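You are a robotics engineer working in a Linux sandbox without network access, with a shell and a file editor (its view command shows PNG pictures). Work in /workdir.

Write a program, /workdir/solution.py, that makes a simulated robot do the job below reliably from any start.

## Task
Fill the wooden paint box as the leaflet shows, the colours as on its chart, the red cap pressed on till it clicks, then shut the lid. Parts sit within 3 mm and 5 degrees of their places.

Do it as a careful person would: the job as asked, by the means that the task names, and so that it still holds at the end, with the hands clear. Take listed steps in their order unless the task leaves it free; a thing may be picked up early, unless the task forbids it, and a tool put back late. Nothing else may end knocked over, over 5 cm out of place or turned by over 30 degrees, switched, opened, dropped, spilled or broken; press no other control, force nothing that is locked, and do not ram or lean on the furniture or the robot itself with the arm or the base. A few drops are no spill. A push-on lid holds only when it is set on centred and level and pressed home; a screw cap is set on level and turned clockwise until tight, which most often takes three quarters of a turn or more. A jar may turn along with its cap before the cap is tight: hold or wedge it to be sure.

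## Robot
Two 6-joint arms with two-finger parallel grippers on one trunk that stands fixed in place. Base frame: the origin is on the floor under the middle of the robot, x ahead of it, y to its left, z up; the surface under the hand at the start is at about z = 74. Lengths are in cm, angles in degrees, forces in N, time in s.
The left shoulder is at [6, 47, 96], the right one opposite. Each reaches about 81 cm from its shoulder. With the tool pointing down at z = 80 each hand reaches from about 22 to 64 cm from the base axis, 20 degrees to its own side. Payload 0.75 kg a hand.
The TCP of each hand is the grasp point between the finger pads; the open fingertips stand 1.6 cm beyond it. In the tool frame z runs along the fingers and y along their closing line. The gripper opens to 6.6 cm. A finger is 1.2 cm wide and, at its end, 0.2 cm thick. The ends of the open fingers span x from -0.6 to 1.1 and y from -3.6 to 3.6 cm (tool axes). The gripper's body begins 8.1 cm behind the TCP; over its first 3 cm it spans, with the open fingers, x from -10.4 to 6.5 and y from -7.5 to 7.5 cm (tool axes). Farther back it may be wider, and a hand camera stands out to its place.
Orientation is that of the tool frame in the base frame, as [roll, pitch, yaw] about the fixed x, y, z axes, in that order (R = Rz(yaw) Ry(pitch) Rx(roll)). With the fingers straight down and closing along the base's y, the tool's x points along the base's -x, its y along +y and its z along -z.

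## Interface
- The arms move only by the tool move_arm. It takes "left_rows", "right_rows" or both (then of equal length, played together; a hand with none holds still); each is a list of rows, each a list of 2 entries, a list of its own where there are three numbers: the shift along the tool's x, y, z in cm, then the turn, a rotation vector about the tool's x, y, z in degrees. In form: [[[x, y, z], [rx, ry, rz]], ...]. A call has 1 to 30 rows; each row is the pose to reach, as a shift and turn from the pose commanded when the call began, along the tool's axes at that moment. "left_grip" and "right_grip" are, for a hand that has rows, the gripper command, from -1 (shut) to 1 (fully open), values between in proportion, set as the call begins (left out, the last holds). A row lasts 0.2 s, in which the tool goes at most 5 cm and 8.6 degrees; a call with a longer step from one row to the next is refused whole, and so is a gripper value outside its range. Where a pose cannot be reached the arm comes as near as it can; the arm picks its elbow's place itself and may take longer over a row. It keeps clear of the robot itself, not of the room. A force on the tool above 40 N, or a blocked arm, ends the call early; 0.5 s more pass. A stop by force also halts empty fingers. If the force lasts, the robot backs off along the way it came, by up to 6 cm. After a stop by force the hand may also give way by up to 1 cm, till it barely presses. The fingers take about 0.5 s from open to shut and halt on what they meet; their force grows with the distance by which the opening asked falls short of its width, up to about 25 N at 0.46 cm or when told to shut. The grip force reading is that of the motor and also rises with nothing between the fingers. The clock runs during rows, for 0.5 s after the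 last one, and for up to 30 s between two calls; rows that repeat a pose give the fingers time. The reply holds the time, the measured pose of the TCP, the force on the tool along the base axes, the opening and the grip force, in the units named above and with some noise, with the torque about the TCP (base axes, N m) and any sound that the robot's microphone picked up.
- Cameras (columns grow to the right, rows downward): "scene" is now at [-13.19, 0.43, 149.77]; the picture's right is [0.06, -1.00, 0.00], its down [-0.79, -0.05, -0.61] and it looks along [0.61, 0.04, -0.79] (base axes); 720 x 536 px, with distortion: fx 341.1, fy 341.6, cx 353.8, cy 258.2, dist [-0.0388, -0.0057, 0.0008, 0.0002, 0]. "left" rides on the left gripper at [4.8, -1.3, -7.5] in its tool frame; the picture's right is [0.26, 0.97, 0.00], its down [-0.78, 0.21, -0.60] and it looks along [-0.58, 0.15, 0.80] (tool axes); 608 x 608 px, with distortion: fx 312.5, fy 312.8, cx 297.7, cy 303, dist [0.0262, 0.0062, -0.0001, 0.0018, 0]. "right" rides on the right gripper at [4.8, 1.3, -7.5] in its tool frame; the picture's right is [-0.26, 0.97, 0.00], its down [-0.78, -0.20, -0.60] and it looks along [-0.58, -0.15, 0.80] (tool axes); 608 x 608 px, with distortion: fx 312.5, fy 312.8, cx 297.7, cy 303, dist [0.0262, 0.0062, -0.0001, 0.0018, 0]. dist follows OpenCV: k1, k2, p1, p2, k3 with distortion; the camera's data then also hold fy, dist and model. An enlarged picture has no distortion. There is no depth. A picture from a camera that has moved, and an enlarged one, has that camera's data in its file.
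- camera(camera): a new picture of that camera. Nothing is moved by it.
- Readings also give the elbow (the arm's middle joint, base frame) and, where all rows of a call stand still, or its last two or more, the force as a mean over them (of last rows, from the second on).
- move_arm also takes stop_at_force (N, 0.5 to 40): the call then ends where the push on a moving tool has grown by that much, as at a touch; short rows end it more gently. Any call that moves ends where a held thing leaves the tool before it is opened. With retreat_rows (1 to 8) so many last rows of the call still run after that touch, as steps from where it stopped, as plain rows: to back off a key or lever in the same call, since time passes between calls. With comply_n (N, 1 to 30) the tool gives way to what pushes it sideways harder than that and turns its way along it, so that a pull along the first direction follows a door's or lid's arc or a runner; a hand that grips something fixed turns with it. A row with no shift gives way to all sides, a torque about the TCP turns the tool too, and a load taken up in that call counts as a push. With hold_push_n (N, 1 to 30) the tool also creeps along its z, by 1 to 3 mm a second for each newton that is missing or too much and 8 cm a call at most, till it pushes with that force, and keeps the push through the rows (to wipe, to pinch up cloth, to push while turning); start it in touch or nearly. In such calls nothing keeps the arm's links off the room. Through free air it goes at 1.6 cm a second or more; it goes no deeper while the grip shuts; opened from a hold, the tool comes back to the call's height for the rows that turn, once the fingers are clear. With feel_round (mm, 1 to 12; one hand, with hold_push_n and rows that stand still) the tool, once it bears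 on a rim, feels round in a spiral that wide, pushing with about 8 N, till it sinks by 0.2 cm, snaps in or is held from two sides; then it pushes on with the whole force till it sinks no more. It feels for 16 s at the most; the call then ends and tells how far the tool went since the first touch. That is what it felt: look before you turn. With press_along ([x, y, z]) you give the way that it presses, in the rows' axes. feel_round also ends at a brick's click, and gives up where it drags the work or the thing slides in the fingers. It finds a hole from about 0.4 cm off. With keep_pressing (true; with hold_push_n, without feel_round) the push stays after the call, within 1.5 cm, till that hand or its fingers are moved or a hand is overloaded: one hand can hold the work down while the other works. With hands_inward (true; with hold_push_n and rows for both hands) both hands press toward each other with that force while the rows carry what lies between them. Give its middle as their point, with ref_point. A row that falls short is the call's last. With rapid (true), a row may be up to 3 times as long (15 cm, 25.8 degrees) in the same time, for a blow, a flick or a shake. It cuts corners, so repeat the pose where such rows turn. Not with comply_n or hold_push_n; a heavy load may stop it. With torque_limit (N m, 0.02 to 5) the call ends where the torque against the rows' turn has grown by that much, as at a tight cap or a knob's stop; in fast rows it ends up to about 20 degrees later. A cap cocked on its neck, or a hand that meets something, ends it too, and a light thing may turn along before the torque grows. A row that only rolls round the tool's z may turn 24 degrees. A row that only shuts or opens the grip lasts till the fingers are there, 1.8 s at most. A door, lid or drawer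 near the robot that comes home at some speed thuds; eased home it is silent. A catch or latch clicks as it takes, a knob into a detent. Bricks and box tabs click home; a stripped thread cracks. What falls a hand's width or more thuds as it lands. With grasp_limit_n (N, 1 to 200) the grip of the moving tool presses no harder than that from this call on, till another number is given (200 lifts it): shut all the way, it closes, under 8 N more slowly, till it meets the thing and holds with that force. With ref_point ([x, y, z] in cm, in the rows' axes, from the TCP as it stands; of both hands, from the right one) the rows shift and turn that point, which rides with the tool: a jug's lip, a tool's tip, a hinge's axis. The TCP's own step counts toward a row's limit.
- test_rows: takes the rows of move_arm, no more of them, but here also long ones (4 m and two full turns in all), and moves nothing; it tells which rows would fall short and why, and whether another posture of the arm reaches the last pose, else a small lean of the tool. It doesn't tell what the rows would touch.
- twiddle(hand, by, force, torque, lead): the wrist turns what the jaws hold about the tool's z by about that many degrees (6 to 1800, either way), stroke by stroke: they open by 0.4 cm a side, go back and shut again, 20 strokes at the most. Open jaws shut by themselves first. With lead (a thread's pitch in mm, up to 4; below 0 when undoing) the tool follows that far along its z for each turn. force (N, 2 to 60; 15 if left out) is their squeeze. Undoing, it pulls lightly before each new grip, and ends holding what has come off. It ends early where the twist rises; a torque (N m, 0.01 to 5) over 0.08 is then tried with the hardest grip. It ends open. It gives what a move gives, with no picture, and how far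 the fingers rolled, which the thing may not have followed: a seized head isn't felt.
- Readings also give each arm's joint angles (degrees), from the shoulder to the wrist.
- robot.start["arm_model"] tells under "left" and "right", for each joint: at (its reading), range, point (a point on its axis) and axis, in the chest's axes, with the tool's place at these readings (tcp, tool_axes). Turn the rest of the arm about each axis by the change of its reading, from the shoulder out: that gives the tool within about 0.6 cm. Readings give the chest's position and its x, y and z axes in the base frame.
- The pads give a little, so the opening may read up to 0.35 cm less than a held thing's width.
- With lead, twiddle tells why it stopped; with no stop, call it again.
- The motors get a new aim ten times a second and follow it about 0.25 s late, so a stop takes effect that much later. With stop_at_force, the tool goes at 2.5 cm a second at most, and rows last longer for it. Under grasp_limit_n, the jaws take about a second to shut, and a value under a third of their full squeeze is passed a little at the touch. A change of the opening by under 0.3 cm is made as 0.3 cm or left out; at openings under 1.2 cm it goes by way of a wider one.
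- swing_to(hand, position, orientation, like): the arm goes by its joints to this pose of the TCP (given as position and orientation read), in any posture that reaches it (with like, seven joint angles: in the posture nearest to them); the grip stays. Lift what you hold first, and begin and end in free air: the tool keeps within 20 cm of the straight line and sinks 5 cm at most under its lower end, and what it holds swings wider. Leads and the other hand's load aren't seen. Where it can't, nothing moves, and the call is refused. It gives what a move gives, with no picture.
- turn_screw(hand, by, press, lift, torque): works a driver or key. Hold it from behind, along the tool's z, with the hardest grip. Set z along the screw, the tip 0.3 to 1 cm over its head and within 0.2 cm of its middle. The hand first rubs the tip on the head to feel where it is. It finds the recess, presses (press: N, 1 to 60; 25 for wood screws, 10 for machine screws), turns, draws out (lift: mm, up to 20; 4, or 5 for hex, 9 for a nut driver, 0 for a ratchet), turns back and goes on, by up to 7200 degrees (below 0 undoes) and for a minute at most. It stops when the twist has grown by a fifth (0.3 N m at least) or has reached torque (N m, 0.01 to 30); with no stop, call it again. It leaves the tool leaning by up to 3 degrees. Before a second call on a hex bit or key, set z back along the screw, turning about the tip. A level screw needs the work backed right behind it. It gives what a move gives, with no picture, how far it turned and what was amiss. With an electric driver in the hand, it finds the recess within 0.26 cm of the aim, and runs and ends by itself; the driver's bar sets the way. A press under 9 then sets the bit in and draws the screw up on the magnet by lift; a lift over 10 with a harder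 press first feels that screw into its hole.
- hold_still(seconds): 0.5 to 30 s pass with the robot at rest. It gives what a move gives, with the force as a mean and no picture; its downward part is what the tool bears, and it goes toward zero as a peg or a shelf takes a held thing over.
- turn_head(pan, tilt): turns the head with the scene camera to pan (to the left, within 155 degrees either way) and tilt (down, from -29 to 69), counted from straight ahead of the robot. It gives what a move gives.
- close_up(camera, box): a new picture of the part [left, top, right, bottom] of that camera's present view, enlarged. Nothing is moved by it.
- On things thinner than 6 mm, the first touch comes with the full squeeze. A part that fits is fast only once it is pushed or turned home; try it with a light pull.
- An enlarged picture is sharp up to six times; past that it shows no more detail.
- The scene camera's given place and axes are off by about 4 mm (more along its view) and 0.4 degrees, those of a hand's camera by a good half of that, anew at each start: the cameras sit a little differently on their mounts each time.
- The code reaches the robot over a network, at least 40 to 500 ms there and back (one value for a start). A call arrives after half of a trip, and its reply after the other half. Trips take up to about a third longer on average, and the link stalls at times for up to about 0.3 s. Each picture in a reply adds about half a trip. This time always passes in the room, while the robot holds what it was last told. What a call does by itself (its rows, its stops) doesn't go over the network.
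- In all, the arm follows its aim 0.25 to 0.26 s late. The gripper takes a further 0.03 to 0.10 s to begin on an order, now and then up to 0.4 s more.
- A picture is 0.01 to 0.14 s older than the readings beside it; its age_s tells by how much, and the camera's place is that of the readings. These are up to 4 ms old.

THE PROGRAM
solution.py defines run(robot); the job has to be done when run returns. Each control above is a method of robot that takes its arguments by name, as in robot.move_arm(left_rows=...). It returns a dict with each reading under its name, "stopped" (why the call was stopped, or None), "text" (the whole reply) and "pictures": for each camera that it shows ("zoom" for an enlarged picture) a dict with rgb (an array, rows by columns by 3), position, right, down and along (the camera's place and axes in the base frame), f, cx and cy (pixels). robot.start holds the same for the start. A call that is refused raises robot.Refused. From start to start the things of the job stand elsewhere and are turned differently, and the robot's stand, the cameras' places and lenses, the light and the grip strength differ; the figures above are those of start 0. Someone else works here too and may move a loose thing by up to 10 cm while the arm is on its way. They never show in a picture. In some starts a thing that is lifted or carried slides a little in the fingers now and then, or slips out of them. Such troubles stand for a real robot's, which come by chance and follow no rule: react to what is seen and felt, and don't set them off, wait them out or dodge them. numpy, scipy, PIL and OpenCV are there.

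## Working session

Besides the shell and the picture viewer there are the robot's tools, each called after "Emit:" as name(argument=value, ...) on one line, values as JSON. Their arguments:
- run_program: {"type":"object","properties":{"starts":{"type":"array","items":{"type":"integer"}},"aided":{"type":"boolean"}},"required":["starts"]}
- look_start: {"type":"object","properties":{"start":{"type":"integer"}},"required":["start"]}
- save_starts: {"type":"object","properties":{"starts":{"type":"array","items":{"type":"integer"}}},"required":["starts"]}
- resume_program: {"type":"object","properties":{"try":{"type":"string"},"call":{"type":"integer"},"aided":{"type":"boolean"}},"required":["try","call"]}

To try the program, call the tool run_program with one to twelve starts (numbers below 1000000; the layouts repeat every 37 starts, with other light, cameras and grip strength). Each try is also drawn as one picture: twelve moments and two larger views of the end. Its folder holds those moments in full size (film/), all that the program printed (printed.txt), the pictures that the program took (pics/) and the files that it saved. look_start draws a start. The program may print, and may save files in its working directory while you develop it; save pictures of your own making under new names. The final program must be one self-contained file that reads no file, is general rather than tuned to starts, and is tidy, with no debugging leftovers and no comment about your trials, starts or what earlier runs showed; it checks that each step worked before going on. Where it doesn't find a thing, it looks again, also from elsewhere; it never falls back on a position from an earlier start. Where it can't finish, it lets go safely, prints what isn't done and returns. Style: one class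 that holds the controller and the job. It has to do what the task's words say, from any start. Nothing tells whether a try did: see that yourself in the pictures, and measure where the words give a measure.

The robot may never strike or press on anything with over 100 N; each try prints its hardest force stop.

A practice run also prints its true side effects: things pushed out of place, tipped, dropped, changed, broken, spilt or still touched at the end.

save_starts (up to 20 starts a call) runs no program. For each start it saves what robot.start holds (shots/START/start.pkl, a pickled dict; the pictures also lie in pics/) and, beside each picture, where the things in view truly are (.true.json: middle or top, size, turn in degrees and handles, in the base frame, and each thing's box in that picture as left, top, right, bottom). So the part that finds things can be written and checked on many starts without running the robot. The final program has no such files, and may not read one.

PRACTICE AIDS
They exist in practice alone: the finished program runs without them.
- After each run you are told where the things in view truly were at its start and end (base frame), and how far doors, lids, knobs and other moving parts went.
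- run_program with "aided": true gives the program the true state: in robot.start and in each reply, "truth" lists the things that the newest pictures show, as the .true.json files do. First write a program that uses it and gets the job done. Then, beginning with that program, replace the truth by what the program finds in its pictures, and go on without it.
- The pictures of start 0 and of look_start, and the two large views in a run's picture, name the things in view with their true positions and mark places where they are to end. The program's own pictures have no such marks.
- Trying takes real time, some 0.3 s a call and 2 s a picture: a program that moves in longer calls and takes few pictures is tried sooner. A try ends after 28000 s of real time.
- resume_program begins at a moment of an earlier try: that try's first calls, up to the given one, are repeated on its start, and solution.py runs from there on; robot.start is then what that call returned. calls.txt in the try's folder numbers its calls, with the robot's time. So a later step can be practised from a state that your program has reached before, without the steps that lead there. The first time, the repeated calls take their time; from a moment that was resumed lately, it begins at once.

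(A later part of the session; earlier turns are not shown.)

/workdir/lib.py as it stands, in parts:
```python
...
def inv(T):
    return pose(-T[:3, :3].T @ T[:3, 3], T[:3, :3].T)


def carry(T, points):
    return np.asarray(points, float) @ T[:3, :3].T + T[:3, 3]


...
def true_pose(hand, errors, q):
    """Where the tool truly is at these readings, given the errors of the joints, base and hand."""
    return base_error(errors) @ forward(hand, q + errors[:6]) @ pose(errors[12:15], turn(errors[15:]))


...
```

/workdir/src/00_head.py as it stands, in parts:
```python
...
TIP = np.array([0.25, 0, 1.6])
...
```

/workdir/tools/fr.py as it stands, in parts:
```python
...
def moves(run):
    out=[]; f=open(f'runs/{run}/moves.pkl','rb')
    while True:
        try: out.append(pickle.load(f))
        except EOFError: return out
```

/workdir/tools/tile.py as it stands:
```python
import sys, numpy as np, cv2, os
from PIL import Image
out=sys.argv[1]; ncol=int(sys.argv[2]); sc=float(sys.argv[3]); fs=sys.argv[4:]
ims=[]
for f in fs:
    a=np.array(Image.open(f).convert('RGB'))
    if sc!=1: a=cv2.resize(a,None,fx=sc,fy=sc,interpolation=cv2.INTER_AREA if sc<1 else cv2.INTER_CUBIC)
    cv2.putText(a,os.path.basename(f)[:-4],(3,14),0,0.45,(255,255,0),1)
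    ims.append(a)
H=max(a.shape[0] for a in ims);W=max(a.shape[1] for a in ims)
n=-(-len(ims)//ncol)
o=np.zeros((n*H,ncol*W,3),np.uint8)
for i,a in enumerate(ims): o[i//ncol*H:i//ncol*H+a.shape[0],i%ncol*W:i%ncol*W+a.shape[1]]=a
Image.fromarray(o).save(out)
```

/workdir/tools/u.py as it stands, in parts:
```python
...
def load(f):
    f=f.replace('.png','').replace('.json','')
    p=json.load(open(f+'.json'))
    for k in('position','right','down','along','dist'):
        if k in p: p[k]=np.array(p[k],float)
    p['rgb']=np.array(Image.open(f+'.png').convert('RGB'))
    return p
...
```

Emit:
run_program(starts=[208,1008,1014,1016,1035,1017])

```text
start 208: the program ran to its end; ended at 1265 s after 767 calls; force stops 0; side effects: none; picture: runs/040_start208/film.png
truly, at the start (base frame, cm): wooden paint box middle [49.1, -6.3, 74.8], turned -73.0 degrees; yellow paint pan middle [32.2, 16.2, 75.2], turned -92.0 degrees; orange paint pan middle [45.8, 22.1, 75.2], turned 159.0 degrees; red paint pan middle [46.0, 16.2, 75.2], turned -88.0 degrees; pink paint pan middle [32.2, 22.0, 75.2], turned -93.0 degrees; purple paint pan middle [46.0, 27.8, 75.2], turned -95.0 degrees; blue paint pan middle [44.6, 34.5, 74.8], turned -70.0 degrees; teal paint pan middle [30.7, 34.1, 74.8], turned -3.0 degrees; green paint pan middle [39.1, 16.2, 75.2], turned -90.0 degrees; beige paint pan middle [52.9, 16.2, 75.2], turned -86.0 degrees; brown paint pan middle [52.8, 28.8, 75.2], turned -12.0 degrees; grey paint pan middle [38.8, 26.5, 75.2], turned 134.0 degrees; black paint pan middle [26.2, 29.1, 74.8], turned -7.0 degrees; mixing dish middle [43.5, -40.5, 75.6], turned 101.0 degrees; lifting pad middle [25.7, -31.0, 75.3], turned -171.0 degrees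; water pot middle [35.1, -44.9, 75.5], turned -146.0 degrees
truly, at the end (base frame, cm): wooden paint box middle [38.5, -1.7, 74.8], turned -95.0 degrees; yellow paint pan middle [43.8, 9.2, 75.7], turned 85.0 degrees; orange paint pan middle [43.6, 6.3, 75.7], turned -95.0 degrees; red paint pan middle [43.3, 3.4, 75.7], turned -95.0 degrees; pink paint pan middle [43.1, 0.5, 75.7], turned 85.0 degrees; purple paint pan middle [42.9, -2.4, 75.7], turned -95.0 degrees; blue paint pan middle [42.6, -5.3, 75.7], turned 86.0 degrees; teal paint pan middle [38.5, 9.7, 75.7], turned 85.0 degrees; green paint pan middle [38.3, 6.7, 75.7], turned 85.0 degrees; beige paint pan middle [38.1, 3.8, 75.7], turned -95.0 degrees; brown paint pan middle [37.8, 0.9, 75.7], turned -95.0 degrees; grey paint pan middle [37.6, -2.0, 75.7], turned -95.0 degrees; black paint pan middle [37.4, -4.9, 75.7], turned 85.0 degrees; mixing dish middle [42.1, -11.2, 75.7], turned -95.0 degrees; water pot cap middle [37.1, -8.7, 76.7], turned 174.0 degrees; blue sieve middle [53.5, -62.7, 75.5], turned -120.0 degrees
The paint box is filled and shut.

start 1008: the program ran to its end; ended at 1307 s after 878 calls; force stops 0; side effects: none; picture: runs/040_start1008/film.png
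truly, at the start (base frame, cm): wooden paint box middle [49.5, -14.6, 74.8], turned 16.0 degrees; yellow paint pan middle [32.6, 9.0, 75.2], turned -92.0 degrees; orange paint pan middle [56.6, 29.3, 74.8], turned -126.0 degrees; red paint pan middle [46.4, 9.1, 75.2], turned -87.0 degrees; pink paint pan middle [32.6, 14.8, 75.2], turned -93.0 degrees; purple paint pan middle [54.0, 14.7, 75.2], turned -41.0 degrees; blue paint pan middle [36.2, 22.6, 75.2], turned 76.0 degrees; teal paint pan middle [38.7, 16.2, 75.2], turned 79.0 degrees; green paint pan middle [39.5, 9.0, 75.2], turned -90.0 degrees; beige paint pan middle [53.3, 9.1, 75.2], turned -85.0 degrees; brown paint pan middle [42.6, 22.1, 75.2], turned 49.0 degrees; grey paint pan middle [46.4, 14.9, 75.2], turned -83.0 degrees; black paint pan middle [27.4, 29.5, 74.8], turned -161.0 degrees; mixing dish middle [42.6, -53.9, 74.8], turned -17.0 degrees; lifting pad middle [46.2, -43.8, 75.7], turned -57.0 degrees; water pot middle [30.9, -43.7, 75.8], turned -44.0 degrees
truly, at the end (base frame, cm): wooden paint box middle [38.8, -9.5, 74.8], turned -96.0 degrees; orange paint pan middle [44.1, -1.6, 75.7], turned -96.0 degrees; red paint pan middle [43.7, -4.5, 75.7], turned -96.0 degrees; pink paint pan middle [43.4, -7.4, 75.7], turned 84.0 degrees; purple paint pan middle [43.1, -10.3, 75.7], turned -96.0 degrees; blue paint pan middle [42.8, -13.1, 75.7], turned -96.0 degrees; teal paint pan middle [39.1, 1.8, 75.7], turned 84.0 degrees; green paint pan middle [38.8, -1.0, 75.7], turned -96.0 degrees; beige paint pan middle [38.5, -3.9, 75.7], turned -96.0 degrees; brown paint pan middle [38.2, -6.8, 75.7], turned -96.0 degrees; grey paint pan middle [37.8, -9.7, 75.7], turned -96.0 degrees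; black paint pan middle [37.6, -12.6, 75.7], turned 85.0 degrees; sundries board middle [42.6, -39.0, 74.8], turned -90.0 degrees; blue sieve middle [53.5, -67.7, 75.5], turned -120.0 degrees; red sieve middle [53.5, -78.5, 75.5], turned -69.0 degrees
The paint box is filled and shut.

start 1014: the program ran to its end; ended at 1302 s after 739 calls; force stops 0; side effects: none; picture: runs/040_start1014/film.png
truly, at the start (base frame, cm): wooden paint box middle [50.1, -6.3, 74.8], turned 168.0 degrees; yellow paint pan middle [29.5, 14.3, 75.2], turned -91.0 degrees; orange paint pan middle [50.1, 20.3, 75.2], turned -89.0 degrees; red paint pan middle [43.3, 14.5, 75.2], turned -87.0 degrees; pink paint pan middle [29.4, 20.1, 75.2], turned -92.0 degrees; purple paint pan middle [39.7, 26.1, 75.2], turned -36.0 degrees; blue paint pan middle [50.2, 34.0, 74.8], turned -108.0 degrees; teal paint pan middle [36.3, 20.2, 75.2], turned -87.0 degrees; green paint pan middle [36.4, 14.4, 75.2], turned -89.0 degrees; beige paint pan middle [50.2, 14.6, 75.2], turned -85.0 degrees; brown paint pan middle [34.2, 25.6, 75.2], turned 6.0 degrees; grey paint pan middle [43.2, 20.3, 75.2], turned -83.0 degrees; black paint pan middle [50.8, 25.5, 75.2], turned -159.0 degrees; mixing dish middle [34.7, -49.1, 74.8], turned -83.0 degrees; lifting pad middle [45.2, -34.1, 75.7], turned 12.0 degrees; water pot middle [30.0, -31.8, 75.5], turned 99.0 degrees
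truly, at the end (base frame, cm): wooden paint box middle [38.4, -3.7, 74.8], turned -95.0 degrees; yellow paint pan middle [43.7, 7.1, 75.7], turned 85.0 degrees; orange paint pan middle [43.4, 4.2, 75.7], turned -95.0 degrees; red paint pan middle [43.2, 1.3, 75.7], turned -95.0 degrees; pink paint pan middle [43.0, -1.5, 75.7], turned 85.0 degrees; purple paint pan middle [42.7, -4.4, 75.7], turned 85.0 degrees; blue paint pan middle [42.5, -7.3, 75.7], turned 86.0 degrees; teal paint pan middle [38.4, 7.6, 75.7], turned 85.0 degrees; green paint pan middle [38.1, 4.7, 75.7], turned -95.0 degrees; beige paint pan middle [38.0, 1.9, 75.7], turned -95.0 degrees; brown paint pan middle [37.7, -1.1, 75.7], turned 85.0 degrees; grey paint pan middle [37.5, -3.9, 75.7], turned 85.0 degrees; black paint pan middle [37.1, -6.8, 75.7], turned 85.0 degrees; mixing dish middle [41.9, -13.2, 75.7], turned 85.0 degrees; water pot cap middle [36.9, -10.7, 76.7], turned 14.0 degrees; blue sieve middle [53.5, -62.7, 75.5], turned -120.0 degrees
Trying again: the green is not where it was.
The paint box is filled and shut.

start 1016: the program ran to its end; ended at 1181 s after 745 calls; force stops 0; side effects: none; picture: runs/040_start1016/film.png
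truly, at the start (base frame, cm): wooden paint box middle [47.0, -1.3, 74.8], turned -52.0 degrees; yellow paint pan middle [38.2, 20.9, 75.2], turned -91.0 degrees; orange paint pan middle [56.9, 26.7, 75.2], turned -13.0 degrees; red paint pan middle [52.0, 21.1, 75.2], turned -87.0 degrees; pink paint pan middle [38.1, 26.7, 75.2], turned -93.0 degrees; purple paint pan middle [62.4, 39.3, 74.8], turned 45.0 degrees; blue paint pan middle [58.8, 32.7, 75.2], turned -85.0 degrees; teal paint pan middle [53.4, 39.5, 74.8], turned 99.0 degrees; green paint pan middle [45.1, 21.0, 75.2], turned -89.0 degrees; beige paint pan middle [58.9, 21.1, 75.2], turned -85.0 degrees; brown paint pan middle [43.8, 30.2, 75.2], turned 91.0 degrees; grey paint pan middle [51.6, 29.1, 75.2], turned 48.0 degrees; black paint pan middle [36.5, 33.6, 75.2], turned 42.0 degrees; mixing dish middle [42.1, -44.9, 74.8], turned -7.0 degrees; lifting pad middle [48.2, -28.5, 75.7], turned -113.0 degrees; water pot middle [37.9, -23.9, 75.8], turned 62.0 degrees
truly, at the end (base frame, cm): wooden paint box middle [40.0, 3.0, 74.8], turned -94.0 degrees; yellow paint pan middle [45.1, 14.0, 75.7], turned 87.0 degrees; orange paint pan middle [44.9, 11.1, 75.7], turned 87.0 degrees; red paint pan middle [44.8, 8.2, 75.7], turned -93.0 degrees; pink paint pan middle [44.6, 5.3, 75.7], turned 87.0 degrees; purple paint pan middle [44.4, 2.4, 75.7], turned -94.0 degrees; blue paint pan middle [44.2, -0.5, 75.7], turned -94.0 degrees; teal paint pan middle [39.8, 14.3, 75.7], turned 86.0 degrees; green paint pan middle [39.6, 11.4, 75.7], turned -94.0 degrees; beige paint pan middle [39.5, 8.5, 75.7], turned -93.0 degrees; brown paint pan middle [39.4, 5.6, 75.7], turned -94.0 degrees; grey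 paint pan middle [39.1, 2.7, 75.7], turned -93.0 degrees; black paint pan middle [38.9, -0.2, 75.7], turned 87.0 degrees; mixing dish middle [43.8, -6.4, 75.7], turned 86.0 degrees; water pot cap middle [38.8, -4.0, 76.7], turned -146.0 degrees; blue sieve middle [58.5, -57.7, 75.5], turned -120.0 degrees
Trying again: the yellow slipped out of the fingers.
The paint box is filled and shut.

start 1035: the program ran to its end; ended at 1370 s after 873 calls; force stops 0; side effects: none; picture: runs/040_start1035/film.png
truly, at the start (base frame, cm): wooden paint box middle [44.7, -13.2, 74.8], turned -89.0 degrees; yellow paint pan middle [41.1, 9.6, 75.2], turned -94.0 degrees; orange paint pan middle [66.1, 29.1, 74.8], turned 61.0 degrees; red paint pan middle [54.8, 9.0, 75.2], turned -90.0 degrees; pink paint pan middle [41.3, 15.4, 75.2], turned -95.0 degrees; purple paint pan middle [55.3, 20.6, 75.2], turned -97.0 degrees; blue paint pan middle [63.1, 17.3, 75.2], turned 58.0 degrees; teal paint pan middle [48.2, 15.1, 75.2], turned -90.0 degrees; green paint pan middle [48.0, 9.3, 75.2], turned -92.0 degrees; beige paint pan middle [61.7, 8.7, 75.2], turned -88.0 degrees; brown paint pan middle [48.4, 20.9, 75.2], turned -92.0 degrees; grey paint pan middle [55.1, 14.8, 75.2], turned -86.0 degrees; black paint pan middle [41.5, 21.2, 75.2], turned -96.0 degrees; mixing dish middle [50.0, -35.0, 75.6], turned -90.0 degrees; lifting pad middle [44.9, -52.0, 74.9], turned -42.0 degrees; water pot middle [39.5, -39.7, 75.8], turned -63.0 degrees
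truly, at the end (base frame, cm): wooden paint box middle [43.4, -13.9, 74.8], turned -93.0 degrees; yellow paint pan middle [48.4, -2.8, 75.7], turned -93.0 degrees; orange paint pan middle [48.3, -5.7, 75.7], turned 87.0 degrees; red paint pan middle [48.1, -8.6, 75.7], turned -93.0 degrees; pink paint pan middle [47.9, -11.5, 75.7], turned -92.0 degrees; purple paint pan middle [47.8, -14.3, 75.7], turned -93.0 degrees; teal paint pan middle [43.1, -2.5, 75.7], turned -93.0 degrees; green paint pan middle [43.0, -5.4, 75.7], turned -93.0 degrees; beige paint pan middle [42.8, -8.3, 75.7], turned -93.0 degrees; brown paint pan middle [42.7, -11.2, 75.7], turned -93.0 degrees; grey paint pan middle [42.6, -14.1, 75.7], turned -93.0 degrees; black paint pan middle [42.4, -17.0, 75.7], turned 87.0 degrees; mixing dish middle [47.4, -23.1, 75.7], turned 87.0 degrees; travel brush middle [38.2, -9.1, 75.5], turned 177.0 degrees; gum vial middle [37.5, -22.7, 75.8], turned 178.0 degrees; water pot cap middle [42.2, -20.8, 76.7], turned 33.0 degrees
Trying again: the box is out of reach.
Trying again: the box is out of reach.
Trying again: the box is out of reach.
Trying again: the box is out of reach.
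Trying again: the box is out of reach.
Trying again: the box is out of reach.
Trying again: the box is out of reach.
Trying again: the box is out of reach.
Trying again: no hold was found for the brush.
Trying again: the box is out of reach.
Trying again: the box is out of reach.
Trying again: the box is out of reach.
Trying again: the box is out of reach.
Trying again: the box is out of reach.
The paint box is filled and shut.

start 1017: the program ran to its end; ended at 1921 s after 1009 calls; force stops 0; side effects: none; picture: runs/040_start1017/film.png
truly, at the start (base frame, cm): wooden paint box middle [40.5, 4.3, 74.8], turned -103.0 degrees; yellow paint pan middle [32.1, 26.2, 75.2], turned -92.0 degrees; orange paint pan middle [41.0, 32.0, 75.2], turned 171.0 degrees; red paint pan middle [45.9, 26.2, 75.2], turned -88.0 degrees; pink paint pan middle [30.1, 36.3, 75.2], turned 19.0 degrees; purple paint pan middle [45.9, 37.8, 75.2], turned -95.0 degrees; blue paint pan middle [54.9, 35.5, 75.2], turned 19.0 degrees; teal paint pan middle [29.4, 44.5, 74.8], turned 121.0 degrees; green paint pan middle [39.0, 26.2, 75.2], turned -90.0 degrees; beige paint pan middle [52.8, 26.2, 75.2], turned -86.0 degrees; brown paint pan middle [48.7, 44.6, 74.8], turned -60.0 degrees; grey paint pan middle [45.9, 32.0, 75.2], turned -83.0 degrees; black paint pan middle [40.2, 38.4, 75.2], turned 173.0 degrees; mixing dish middle [47.1, -28.2, 75.6], turned -179.0 degrees; lifting pad middle [47.2, -38.3, 74.9], turned -57.0 degrees; water pot middle [37.8, -31.9, 75.8], turned -55.0 degrees
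truly, at the end (base frame, cm): wooden paint box middle [38.1, 2.1, 74.8], turned -96.0 degrees; yellow paint pan middle [43.7, 12.8, 75.7], turned 84.0 degrees; orange paint pan middle [43.4, 10.0, 75.7], turned 84.0 degrees; red paint pan middle [43.1, 7.1, 75.7], turned -96.0 degrees; pink paint pan middle [42.7, 4.2, 75.7], turned 84.0 degrees; purple paint pan middle [42.4, 1.4, 75.7], turned 84.0 degrees; blue paint pan middle [42.1, -1.5, 75.7], turned -96.0 degrees; teal paint pan middle [38.4, 13.4, 75.7], turned -96.0 degrees; green paint pan middle [38.1, 10.6, 75.7], turned 84.0 degrees; beige paint pan middle [37.8, 7.7, 75.7], turned -96.0 degrees; brown paint pan middle [37.5, 4.8, 75.7], turned 84.0 degrees; grey paint pan middle [37.1, 1.9, 75.7], turned 84.0 degrees; black paint pan middle [36.8, -1.0, 75.7], turned -96.0 degrees; mixing dish middle [41.4, -7.5, 75.7], turned -96.0 degrees; lifting pad middle [36.0, -9.0, 75.8], turned 84.0 degrees; water pot middle [41.9, -20.9, 75.8], turned 12.0 degrees
Trying again: the cap has moved.
Left for now: the cap is not to be seen.
Trying again: the pot is not where it was.
Trying again: the pot is not where it was.
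Trying again: the box is out of reach.
Trying again: the box is out of reach.
Trying again: the box is out of reach.
Trying again: the box is out of reach.
Trying again: the box is out of reach.
Trying again: the box is out of reach.
Trying again: the box is out of reach.
Trying again: the box is out of reach.
Trying again: no hold was found for the pot.
Trying again: the box is out of reach.
Trying again: the pot is not where it was.
Trying again: the box is out of reach.
Trying again: the pot is not where it was.
Trying again: the box is out of reach.
Trying again: the box is out of reach.
Trying again: the box is out of reach.
Trying again: the box is out of reach.
Trying again: the box is out of reach.
Trying again: the box is out of reach.
Trying again: the box is out of reach.
Trying again: the box is out of reach.
Trying again: the box is out of reach.
Trying again: the pot is not where it was.
Trying again: the box is out of reach.
Trying again: the pot is not where it was.
Trying again: the pot is not where it was.
Left for now: the pot could not be put in.
Not done: putting in the pot, putting in the cap, hearing the cap click, shutting the lid.
```

```bash
cd /workdir; sed -n '/PLAN pot/,$p' runs/040_start1017/log.txt | grep -v "merit" | cut -c1-200 | head -120
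```

```text
 682.2 #472 PLAN pot right az 180 lean -7 cost 0.3 stage None
 693.5 #476 sight pot [-0.04  0.21  0.39] [-0.4 -0.7  0. ] met 0.86 n 418 disc 0.03 
 696.2 #479 sight pot [0.04 0.02 0.  ] [ 0.1 -0.2  0. ] met 0.79 n 384 disc 0.07 
 700.3 #483 grip pot [-0.11  0.01 -0.04] [-0.  -0.2  0. ]
 709.3 #488 load pot [ 0.03  0.   -0.  ] [ 0.3 -0.2  0. ] met 0.73 n 282 disc 0.05 
 709.3 #488 box box [0.05 0.06 0.02] [ 0.  -0.1 -0.2] met 0.91 n 570  
 710.5 #489 over pot (1, 1) corner [-0.16 -0.3   0.32] rot [-5.1  4.8  0.1] F [-5.6, -5.6, 2.6] w 3.04 q [ 49.  42.  81.  16.  53. 136.] trim [-0.05  0.02 -0.01  0.1  -0.11 -0.07]
 711.9 #490 settled pot (1, 1) corner [-0.19 -0.17 -0.31] rot [-5.   4.9 -0.2] F [-4.6, -5.6, 2.4] w 3.04 q [ 49.  43.  81.  16.  52. 136.] trim [-0.05  0.02 -0.01  0.1  -0.11 -0.07]
 713.0 #491 pushed pot (1, 1) corner [ 0.01 -0.11 -0.45] rot [-4.7  4.8  0.5] F [6.4, 12.2, -4.2] w 3.04 q [ 48.  43.  82.  16.  52. 135.] trim [-0.05  0.02 -0.01  0.1  -0.11 -0.07]
 714.4 #492 sunk pot (1, 1) corner [-0.06 -0.08 -0.7 ] rot [-4.3  4.7  1.2] F [-4.3, 0.7, 8.9] w 3.02 q [ 49.  43.  82.  16.  52. 135.] trim [-0.05  0.02 -0.01  0.1  -0.11 -0.07]
 716.6 #493 seat pot (1, 1) corner [ 0.03 -0.06 -0.71] rot [ 0.1 -0.2  0.5] F [-7.6, -6.9, 5.3] w 3.04 q [ 51.  43.  80.   6.  53. 143.] trim [-0.05  0.02 -0.01  0.1  -0.11 -0.07]
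 722.9 #499 box box [-0.02  0.07 -0.  ] [0.6 0.  0.2] met 0.89 n 651  
 722.9 #499 seated pot [0.06 0.05 0.04] [ 0.   0.3 -0. ] met 0.71 n 299 disc 0.03 
 722.9 #499 snug pot snug 0.71 loose 0.71 discord 0.04 [0.06 0.05 0.04] [ 0.   0.3 -0. ]
 722.9 #499 PLAN pad right az 90 lean -0 cost -0.1 stage None
 730.2 #502 sight pad [-0.36 -0.26 -0.32] [ 0.5  0.4 -0.5] met 0.98 n 186 disc 0.07 
 732.4 #505 sight pad [ 0.    0.01 -0.  ] [0.1 0.1 0. ] met 0.97 n 181 disc 0.11 
 736.1 #509 grip pad [-0.   -0.07  0.04] [-0.  -0.   0.1]
 747.4 #514 load pad [ 0.17 -0.34  0.17] [-2.2  0.4 -0.8] met 0.83 n 106 disc 0.15 tilt 16
 747.4 #514 box box [ 0.02 -0.03  0.01] [0.3 0.2 0. ] met 0.94 n 426  
 749.4 #516 over pad (1, 1) corner [-0.38 -0.22  0.34] rot [-8.2 12.4 -0.2] F [2.8, 2.3, 2.8] w 2.21 q [  46.   37.   91.   17.   50. -139.] trim [ 0.12  0.06  0.13 -0.02 -0.13  0.1 ]
 751.9 #518 settled pad (1, 1) corner [-0.24 -0.23 -0.45] rot [-8.1 12.   0. ] F [0.1, 0.0, 0.1] w 2.21 q [  46.   38.   91.   16.   49. -139.] trim [ 0.12  0.06  0.13  0.14 -0.13  0.02]
 753.2 #519 pushed pad (1, 1) corner [ 0.04 -0.1  -0.63] rot [-8.  11.8  1.1] F [-3.3, 1.8, 0.7] w 2.21 q [  46.   38.   91.   16.   49. -140.] trim [ 0.12  0.06  0.13  0.14 -0.13  0.02]
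 754.7 #520 sunk pad (1, 1) corner [ 0.09 -0.04 -0.82] rot [-7.7 11.6  1. ] F [-5.7, 0.9, 7.8] w 2.19 q [  46.   38.   91.   16.   48. -140.] trim [ 0.12  0.06  0.13  0.14 -0.13  0.02]
 756.9 #521 seat pad (1, 1) corner [ 0.26  0.04 -0.71] rot [-0.2 -0.1 -0.1] F [-6.8, -9.4, 9.2] w 2.22 q [  52.   41.   85.   -2.   55. -122.] trim [ 0.12  0.06  0.13  0.14 -0.13  0.02]
 762.5 #527 box box [-0.26  0.06  0.02] [-0.1 -0.   0. ] met 0.85 n 459  
 762.5 #527 seated pad [0.03 0.07 0.11] [ 0.9 -0.4  1.1] met 0.80 n 78 disc 0.10 
 762.5 #527 snug pad snug 0.65 loose 0.80 discord 0.11 [0.03 0.07 0.11] [ 0.9 -0.4  1.1]
 762.5 #527 PLAN dish right az 0 lean -7 cost 1.6 stage None
 771.1 #530 sight dish [ 0.11 -0.14  0.31] [-0.1  0.1  0.1] met 0.82 n 310 disc 0.04 
 773.8 #533 sight dish [ 0.01 -0.01 -0.03] [-0.1  0.1  0. ] met 0.79 n 299 disc 0.05 
 777.1 #536 grip dish [ 0.01 -0.   -0.07] [ 0.1  0.  -0. ]
 784.7 #541 load dish [-0.04  0.01  0.02] [ 0.3 -0.2 -0. ] met 0.85 n 360 disc 0.11 
 784.7 #541 box box [-0.05 -0.12  0.02] [-0.  0.  0.] met 0.93 n 282  
 785.9 #542 over dish (1, -1) corner [-0.25  0.29  0.27] rot [ 6.1  3.4 -0.2] F [-2.4, -3.1, 2.3] w 3.7 q [ 51.  49.  65.  -7.  68. -30.] trim [-0.   -0.01 -0.03  0.05 -0.01 -0.14]
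 787.1 #543 settled dish (1, -1) corner [-0.3   0.29 -0.34] rot [5.9 3.4 0.2] F [-2.3, -2.5, 2.7] w 3.7 q [ 51.  50.  65.  -7.  68. -30.] trim [-0.   -0.01 -0.03  0.05 -0.01 -0.14]
 788.3 #544 pushed dish (1, -1) corner [-0.01 -0.03 -0.29] rot [ 6.   3.8 -0. ] F [12.4, 13.9, -3.9] w 3.7 q [ 51.  49.  67.  -7.  66. -30.] trim [-0.   -0.01 -0.03  0.05 -0.01 -0.14]
 789.6 #545 sunk dish (1, -1) corner [-0.   -0.02 -0.74] rot [ 6.   3.8 -0.2] F [3.1, 0.4, 5.5] w 3.7 q [ 51.  49.  67.  -7.  66. -30.] trim [-0.   -0.01 -0.03  0.05 -0.01 -0.14]
 791.9 #546 seat dish (1, -1) corner [-0.   -0.13 -0.8 ] rot [ 0.   0.4 -0.3] F [-9.6, -11.0, 6.2] w 3.7 q [ 49.  55.  57.  -3.  76. -33.] trim [-0.   -0.01 -0.03  0.05 -0.01 -0.14]
 798.1 #552 box box [ 0.11 -0.01 -0.01] [-0.  -0.2 -0.4] met 0.94 n 497  
 798.1 #552 seated dish [ 0.06  0.   -0.02] [ 0.1  0.1 -0. ] met 0.85 n 342 disc 0.06 
 798.1 #552 snug dish snug 0.85 loose 0.85 discord 0.06 [ 0.06  0.   -0.02] [ 0.1  0.1 -0. ]
 798.1 #552 PLAN cap right az 120 lean -7 cost 0.5 stage None
 803.7 #555 sight cap [0.07 0.08 0.41] [ 1.7 -1.3 -0. ] met 1.00 n 273 disc 0.12 
 806.4 #558 sight cap [ 0.01  0.01 -0.03] [ 0.3 -0.   0. ] met 0.96 n 265 disc 0.15 
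 810.9 #563 grip cap [-0.03  0.03  0.01] [-0.1  0.1 -0.3]
 822.0 #569 load cap [ 0.05 -0.05 -0.03] [ 0.3 -0.2  0. ] met 0.69 n 146 disc 0.15 tilt 11
 822.0 #569 box box [0.08 0.13 0.02] [-0.4  0.3 -0.4] met 0.81 n 614  
 824.4 #571 over cap (1, 1) corner [-0.31 -0.22  0.36] rot [ 7.3 -7.2 -0. ] F [1.6, 5.2, 2.0] w 3.22 q [  60.   44.   76.  -15.   61. -137.] trim [-0.04  0.05  0.18 -0.09 -0.14  0.04]
 826.5 #573 settled cap (1, 1) corner [-0.18 -0.15 -0.26] rot [ 7.4 -7.5 -0.1] F [-1.0, -1.1, 1.1] w 3.22 q [  60.   44.   76.  -16.   60. -136.] trim [-0.03  0.02  0.27 -0.03 -0.28  0.01]
 827.7 #574 pushed cap (1, 1) corner [ 0.47  0.71 -0.57] rot [ 7.7 -7.8 -0.1] F [6.2, 12.5, -4.6] w 3.22 q [  59.   44.   77.  -16.   59. -137.] trim [-0.03  0.02  0.27 -0.03 -0.28  0.01]
 829.1 #575 sunk cap (1, 1) corner [ 0.59  0.51 -0.83] rot [ 7.1 -8.  -0.9] F [1.2, 1.3, 3.9] w 3.22 q [  59.   45.   77.  -16.   60. -136.] trim [-0.03  0.02  0.27 -0.03 -0.28  0.01]
 831.3 #576 seat cap (1, 1) corner [ 0.46  0.15 -1.  ] rot [-0.  -0.6 -0.2] F [6.4, 10.7, -3.0] w 3.22 q [  55.   42.   81.   -4.   52. -146.] trim [-0.03  0.02  0.27 -0.03 -0.28  0.01]
 832.4 #577 press cap 6 [-0.01  0.01  0.02] [0.2 0.  0. ] [0.5, 1.0, 11.5]
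 833.6 #578 press cap 12 [-0.01  0.02  0.02] [ 0.2 -0.1  0.2] [0.9, -1.5, 16.0]
 834.8 #579 press cap 18 [-0.01  0.02  0.04] [ 0.3 -0.2  0.6] [0.4, -0.7, 18.4]
 835.9 #580 press cap 24 [-0.01  0.03  0.05] [ 0.4 -0.2  0.7] [1.3, -1.6, 25.2]
 841.4 #586 box box [-0.42 -0.18 -0.07] [ 0.4 -0.5  0.5] met 0.88 n 698  
 841.4 #586 seated cap [ 0.54  0.12 -0.65] [  6.6 -15.9  -0. ] met 0.64 n 176 disc 0.07 tilt 18
 841.4 #586 snug cap snug 0.33 loose 0.64 discord 0.12 [ 0.54  0.12 -0.65] [  6.6 -15.9  -0. ]
 857.4 #591 box box [ 0.07  0.06 -0.11] [-0.8  0.1 -0.3] met 0.90 n 547  
 857.4 #591 seated cap [ 0.24  0.12 -0.25] [  5.6 -22.8  -0. ] met 0.78 n 213 disc 0.03 tilt 24
 857.4 #591 snug cap snug 0.42 loose 0.78 discord 0.05 [ 0.24  0.12 -0.25] [  5.6 -22.8  -0. ]
 857.4 #591 PLAN cap right az -30 lean 7 cost 0.6 stage None
 871.1 #595 sight cap [ 0.09 -0.19 -0.1 ] [  1.5 -19.3   0. ] met 0.59 n 150 disc 0.10 tilt 19
 871.1 #595 PLAN cap right az -30 lean 15 cost 10.0 stage None
 875.6 #598 sight cap [-0.07 -0.02  0.01] [ 0.1  0.  -0. ] met 0.65 n 172 disc 0.08 tilt 19
 875.6 #598 PLAN cap right az -30 lean 15 cost 11.2 stage None
 879.4 #601 sight cap [0.   0.02 0.01] [ 0.1 -0.1  0. ] met 0.61 n 161 disc 0.08 tilt 19
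 882.3 #604 sight cap [ 0.01  0.   -0.  ] [-1.7 -3.8 -0. ] met 0.81 n 189 disc 0.14 tilt 23
 886.8 #609 grip cap [-0.1   0.02 -0.2 ] [ 0. -0. -0.]
 893.0 #614 load cap [-0.1   0.04  0.05] [-0.1 -1.1  0. ] met 0.85 n 153 disc 0.15 tilt 11
 893.0 #614 box box [-0.1  -0.03  0.19] [0.5 0.6 0.3] met 0.87 n 652  
 894.3 #615 over cap (1, 1) corner [-0.21 -0.16  0.43] rot [ 7.4 -7.6  0.1] F [3.5, 6.7, 0.2] w 3.22 q [ 58.  38.  86. -14.  46.  12.] trim [ 0.01  0.01  0.15 -0.03 -0.23  0.13]
 898.0 #619 settled cap (1, 1) corner [-0.19 -0.29 -0.36] rot [ 7.3 -7.4  0.3] F [0.3, -1.3, -0.2] w 3.22 q [ 58.  39.  87. -14.  44.  12.] trim [-0.02 -0.02  0.16 -0.06 -0.14  0.08]
 899.1 #620 pushed cap (1, 1) corner [ 0.44  0.56 -0.48] rot [ 7.4 -7.7 -0.2] F [4.4, 8.5, -3.7] w 3.22 q [ 57.  39.  87. -14.  44.  12.] trim [-0.02 -0.02  0.16 -0.06 -0.14  0.08]
 900.5 #621 sunk cap (1, 1) corner [ 0.7   0.47 -0.91] rot [ 7.  -8.1 -1. ] F [-0.3, 0.8, 2.8] w 3.22 q [ 57.  39.  88. -14.  44.  13.] trim [-0.02 -0.02  0.16 -0.06 -0.14  0.08]
 902.7 #622 seat cap (1, 1) corner [ 0.55  0.17 -1.01] rot [ 0.1 -0.8 -0.1] F [5.5, 7.5, -1.5] w 3.22 q [53. 38. 91.  2. 38. -2.] trim [-0.02 -0.02  0.16 -0.06 -0.14  0.08]
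 903.9 #623 press cap 6 [ 0.04 -0.01 -0.01] [ 0.1  0.1 -0. ] [-0.7, -1.5, 7.7]
 905.0 #624 press cap 12 [ 0.04 -0.   -0.03] [ 0.2  0.2 -0.1] [-1.2, -1.8, 12.5]
 906.3 #625 press cap 18 [ 0.05 -0.01 -0.03] [ 0.2  0.2 -0.2] [3.9, 3.6, 18.6]
 907.5 #626 press cap 24 [ 0.07 -0.03 -0.04] [ 0.2  0.3 -0.4] [6.2, 8.8, 22.8]
 914.1 #632 box box [-0.56 -0.14 -0.03] [0.1 0.1 0. ] met 0.92 n 957  
 914.1 #632 seated cap [-0.14 -0.12  0.  ] [-0. -0.  0.] met 0.25 n 68 disc 0.19 
 914.1 #632 snug cap snug 0.25 loose 0.25 discord 0.21 [-0.14 -0.12  0.  ] [-0. -0.  0.]
 926.1 #636 box box [ 0.02  0.05 -0.04] [-0.6 -0.3  0. ] met 0.86 n 589  
 926.1 #636 seated cap [ 0.41 -0.21 -0.07] [ 14.  -13.8  -0. ] met 0.68 n 187 disc 0.03 tilt 19
 926.1 #636 snug cap snug 0.30 loose 0.68 discord 0.06 [ 0.41 -0.21 -0.07] [ 14.  -13.8  -0. ]
 926.1 #636 PLAN cap right az -30 lean 7 cost 0.5 stage None
 938.9 #640 sight cap [-0.07 -0.07 -0.15] [  2.2 -19.1   0. ] met 0.56 n 144 disc 0.10 tilt 20
 938.9 #640 PLAN cap right az -30 lean 15 cost 17.0 stage None
 943.4 #643 sight cap [-0.02 -0.02  0.02] [-0.  -0.1  0. ] met 0.60 n 156 disc 0.09 tilt 20
 943.4 #643 PLAN cap right az -30 lean 15 cost 16.5 stage None
 947.4 #646 sight cap [ 0.01 -0.01  0.02] [-0.1 -0.1 -0. ] met 0.61 n 159 disc 0.10 tilt 20
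 949.9 #649 sight cap [-0.01  0.01 -0.04] [-1.5 -3.8 -0. ] met 0.82 n 191 disc 0.14 tilt 24
 954.4 #654 grip cap [-0.03 -0.09 -0.16] [ 0.1 -0.  -0. ]
 960.8 #659 load cap [-0.12  0.07  0.09] [ 1.5 -1.3 -0. ] met 0.85 n 154 disc 0.15 tilt 12
 960.8 #659 box box [ 0.04 -0.06  0.08] [ 0.5  0.3 -0.1] met 0.86 n 633  
 963.6 #662 over cap (1, 1) corner [-0.23 -0.22  0.28] rot [ 7.4 -7.4  0.1] F [4.6, 5.9, -1.7] w 3.22 q [ 58.  38.  86. -12.  45.  10.] trim [-0.04 -0.02  0.46 -0.2  -0.41  0.09]
 964.8 #663 settled cap (1, 1) corner [-0.12 -0.19 -0.29] rot [ 7.5 -7.5  0.1] F [-1.3, -2.4, 3.7] w 3.22 q [ 58.  39.  87. -12.  45.  11.] trim [-0.04 -0.02  0.46 -0.2  -0.41  0.09]
 965.9 #664 pushed cap (1, 1) corner [ 0.67  0.65 -0.6 ] rot [ 7.8 -7.9 -0.3] F [4.1, 6.0, -0.8] w 3.22 q [ 56.  39.  88. -13.  44.  11.] trim [-0.04 -0.02  0.46 -0.2  -0.41  0.09]
 967.3 #665 sunk cap (1, 1) corner [ 0.87  0.41 -0.95] rot [ 7.1 -8.2 -0.4] F [1.6, 1.8, 3.5] w 3.22 q [ 56.  39.  88. -12.  44.  10.] trim [-0.04 -0.02  0.46 -0.2  -0.41  0.09]
 969.5 #666 seat cap (1, 1) corner [ 0.79  0.37 -1.01] rot [ 0.1 -1.2 -0. ] F [6.4, 7.7, -1.1] w 3.22 q [52. 38. 91.  4. 39. -4.] trim [-0.04 -0.02  0.46 -0.2  -0.41  0.09]
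 970.6 #667 press cap 6 [-0.   -0.01  0.01] [ 0.1 -0.2 -0. ] [2.4, 3.6, 9.0]
 971.8 #668 press cap 12 [ 0.02 -0.02 -0.01] [ 0.3 -0.1 -0.4] [-0.9, -1.5, 13.4]
 973.2 #669 press cap 18 [ 0.05 -0.01 -0.01] [ 0.3  0.  -0.6] [-1.4, 1.7, 16.5]
 974.4 #670 press cap 24 [ 0.08 -0.02 -0.02] [ 0.6  0.1 -0.8] [2.2, 4.5, 22.4]
 979.9 #676 box box [-0.77 -0.31 -0.09] [ 0.2 -0.5  0.1] met 0.87 n 907  
 979.9 #676 seated cap [ 0.13  0.06 -0.02] [ 0. -0. -0.] met 0.15 n 42 disc 0.22 
 979.9 #676 snug cap snug 0.15 loose 0.15 discord 0.20 [ 0.13  0.06 -0.02] [ 0. -0. -0.]
 994.1 #680 box box [ 0.1   0.05 -0.09] [-0.6 -0.1 -0.2] met 0.89 n 577  
 994.1 #680 seated cap [ 0.67  0.53 -0.1 ] [ 0.8  0.5 -0. ] met 0.83 n 230 disc 0.10 
 994.1 #680 snug cap snug 0.25 loose 0.83 discord 0.24 [ 0.67  0.53 -0.1 ] [ 0.8  0.5 -0. ]
 994.1 #680 PLAN cap right az -30 lean 7 cost 2.3 stage None
1007.5 #684 sight cap [ 0.1  -0.04  0.02] [4.5 6.2 0. ] met 0.60 n 166 disc 0.06 
1010.3 #687 sight cap [ 0.03 -0.02 -0.05] [-1.  -0.9 -0. ] met 0.46 n 127 disc 0.10 
1010.3 #687 ERR cap the cap has moved
1264.1 #781 PLAN vial right az 180 lean -7 cost 0.6 stage None
1278.0 #785 sight vial [-0.04 -0.07  0.28] [ 0.  -0.7 -0.1] met 0.73 n 269 disc 0.07 
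1280.5 #788 sight vial [-0.01  0.01 -0.04] [ 0.   0.1 -0. ] met 0.71 n 259 disc 0.09 
```

View /workdir/runs/040_start1017/film.png

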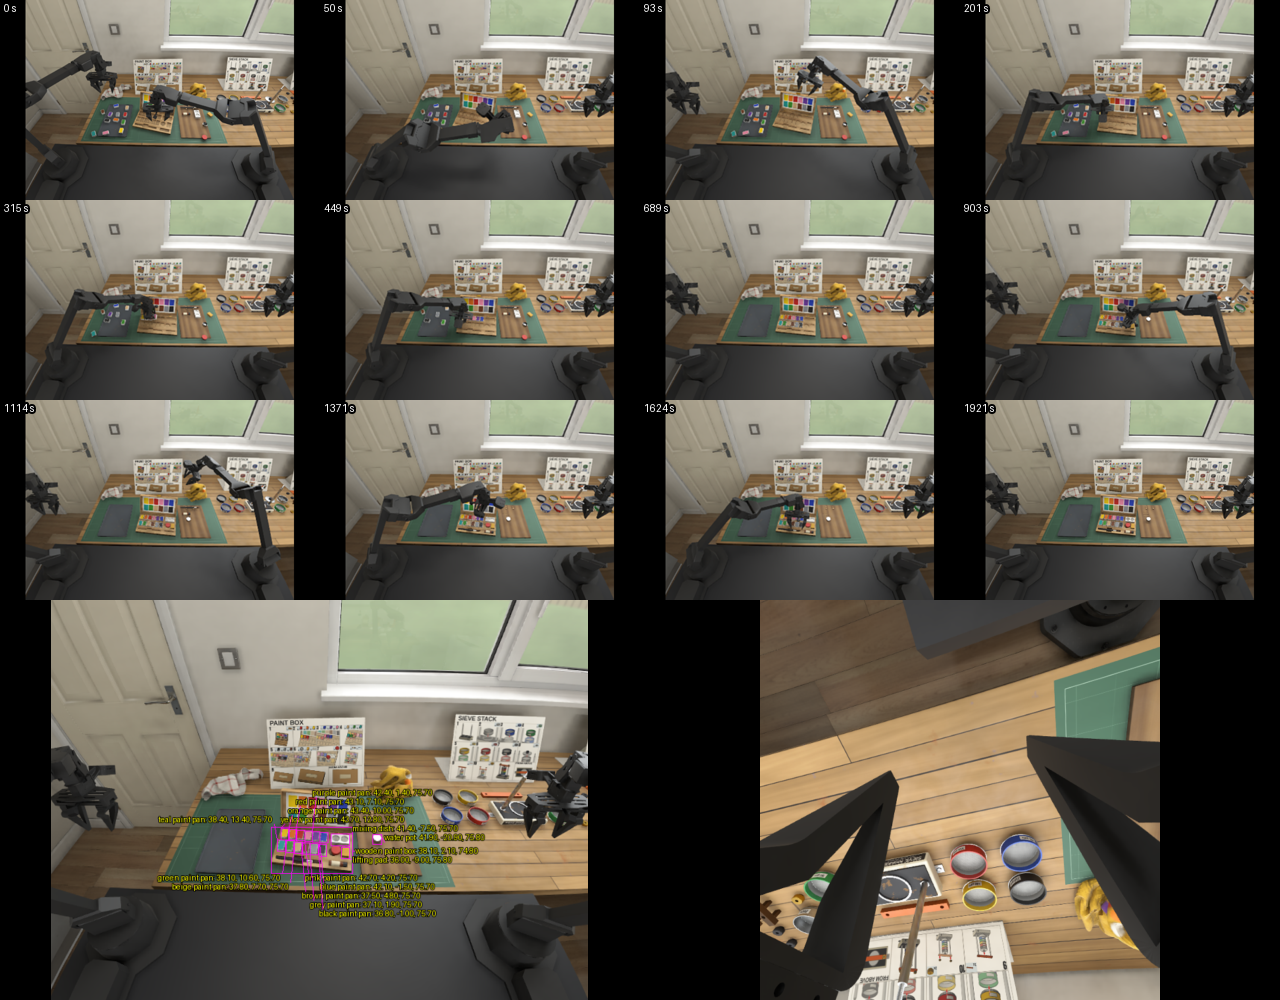

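```bash
cd /workdir; r=runs/040_start1017; python3 tools/tile.py view/a.png 4 .65 $r/n0488_load_pot.jpg $r/n0499_seated_pot.jpg $r/n0502_sight_pad.jpg $r/n0514_load_pad.jpg $r/n0527_seated_pad.jpg $r/n0530_sight_dish.jpg $r/n0541_load_dish.jpg $r/n0552_seated_dish.jpg $r/n0569_load_cap.jpg $r/n0586_seated_cap.jpg $r/n0591_seated_cap.jpg $r/n0687_sight_cap.jpg; sed -n 494,516p $r/calls.txt | cut -c1-200
```

```text
494 717.4 s move_arm
495 719.5 s move_arm
496 720.9 s move_arm
497 721.9 s move_arm
498 722.9 s hold_still
499 723.0 s close_up
500 729.1 s move_arm
501 730.2 s hold_still
502 730.2 s close_up
503 731.4 s move_arm
504 732.4 s hold_still
505 732.5 s close_up
506 733.4 s move_arm
507 734.2 s move_arm
508 735.4 s move_arm
509 736.1 s move_arm
510 739.0 s move_arm
511 740.4 s move_arm
512 746.4 s move_arm
513 747.4 s hold_still
514 747.5 s close_up
515 748.6 s move_arm
516 749.4 s move_arm
```

View /workdir/view/a.png

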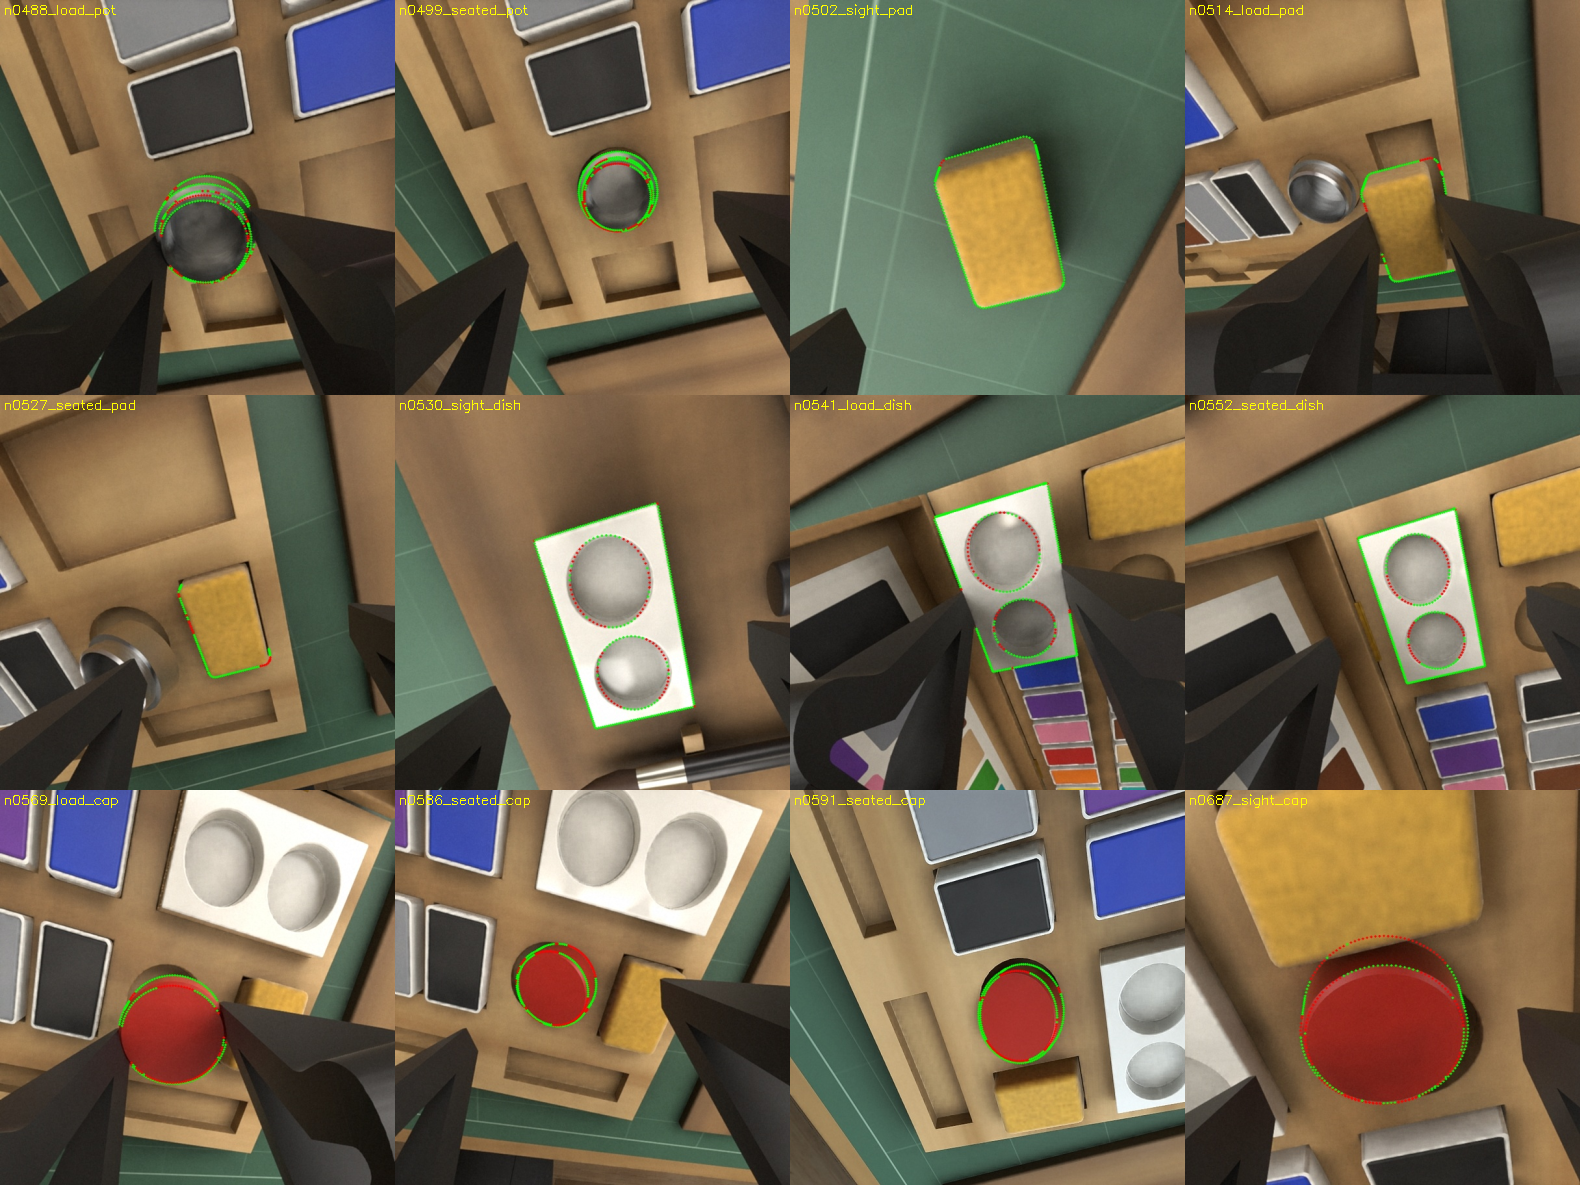

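```bash
cd /workdir; cat > tools/mv.py <<'E'
from d import *
run=sys.argv[1]; a,b=int(sys.argv[2]),int(sys.argv[3])
sts=sorted((int(f.split('state_')[1].split('_')[0]),f) for f in glob.glob(f'runs/{run}/state_*.pkl'))
st=pickle.load(open([f for n,f in sts if n>=b][0],'rb'))
f=open(f'runs/{run}/moves.pkl','rb')
while True:
    try: n,hand,who,q0,a0,aims,q,load,F=pickle.load(f)
    except EOFError: break
    if a<=n<=b:
        T=inv(st['box'])@true_pose(hand,st['arms'][hand].errors,q)
        print(n,hand,who,'tips',carry(T,TIP),'z',T[:3,2],'y',T[:3,1],F)
E
python3 tools/mv.py 040_start1017 516 526
```

```text
516 right ['play', 'move', 'settle', 'enter'] tips [10.93 -0.76  1.69] z [-0.21 -0.1  -0.97] y [ 0.98 -0.   -0.21] [2.8, 2.3, 2.8]
517 right ['play', 'move', 'enter', 'insert'] tips [11.05 -0.75  0.89] z [-0.2  -0.1  -0.97] y [ 0.98 -0.   -0.2 ] [-3.2, -3.0, 3.2]
518 right ['play', 'move', 'settle', 'enter'] tips [11.07 -0.78  0.88] z [-0.2  -0.1  -0.97] y [ 0.98  0.   -0.2 ] [0.1, 0.0, 0.1]
519 right ['play', 'glide', 'enter', 'insert'] tips [11.36 -0.68  0.69] z [-0.2  -0.1  -0.98] y [ 0.98  0.02 -0.2 ] [-3.3, 1.8, 0.7]
520 right ['play', 'glide', 'enter', 'insert'] tips [11.41 -0.63  0.49] z [-0.19 -0.09 -0.98] y [ 0.98  0.02 -0.2 ] [-5.7, 0.9, 7.8]
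521 right ['play', 'glide', 'enter', 'insert'] tips [11.32 -0.66  0.12] z [ 0.01  0.04 -1.  ] y [1.   0.01 0.01] [-6.8, -9.4, 9.2]
522 right ['play', 'move', 'let_go', 'insert'] tips [11.32 -0.69  0.12] z [ 0.01  0.04 -1.  ] y [1.   0.01 0.01] [-3.2, -3.2, -0.6]
523 right ['grip', 'let_go', 'insert', 'advance'] tips [11.24 -0.67  0.11] z [ 0.01  0.04 -1.  ] y [1.   0.01 0.01] [2.4, 3.9, -1.3]
524 right ['play', 'move', 'let_go', 'insert'] tips [11.48 -0.75  0.99] z [ 0.02  0.03 -1.  ] y [1.   0.01 0.02] [0.4, -0.2, -6.0]
525 right ['play', 'move', 'let_go', 'insert'] tips [11.57 -0.77  3.4 ] z [ 0.02  0.03 -1.  ] y [1.   0.01 0.02] [-0.6, -0.3, -6.9]
```

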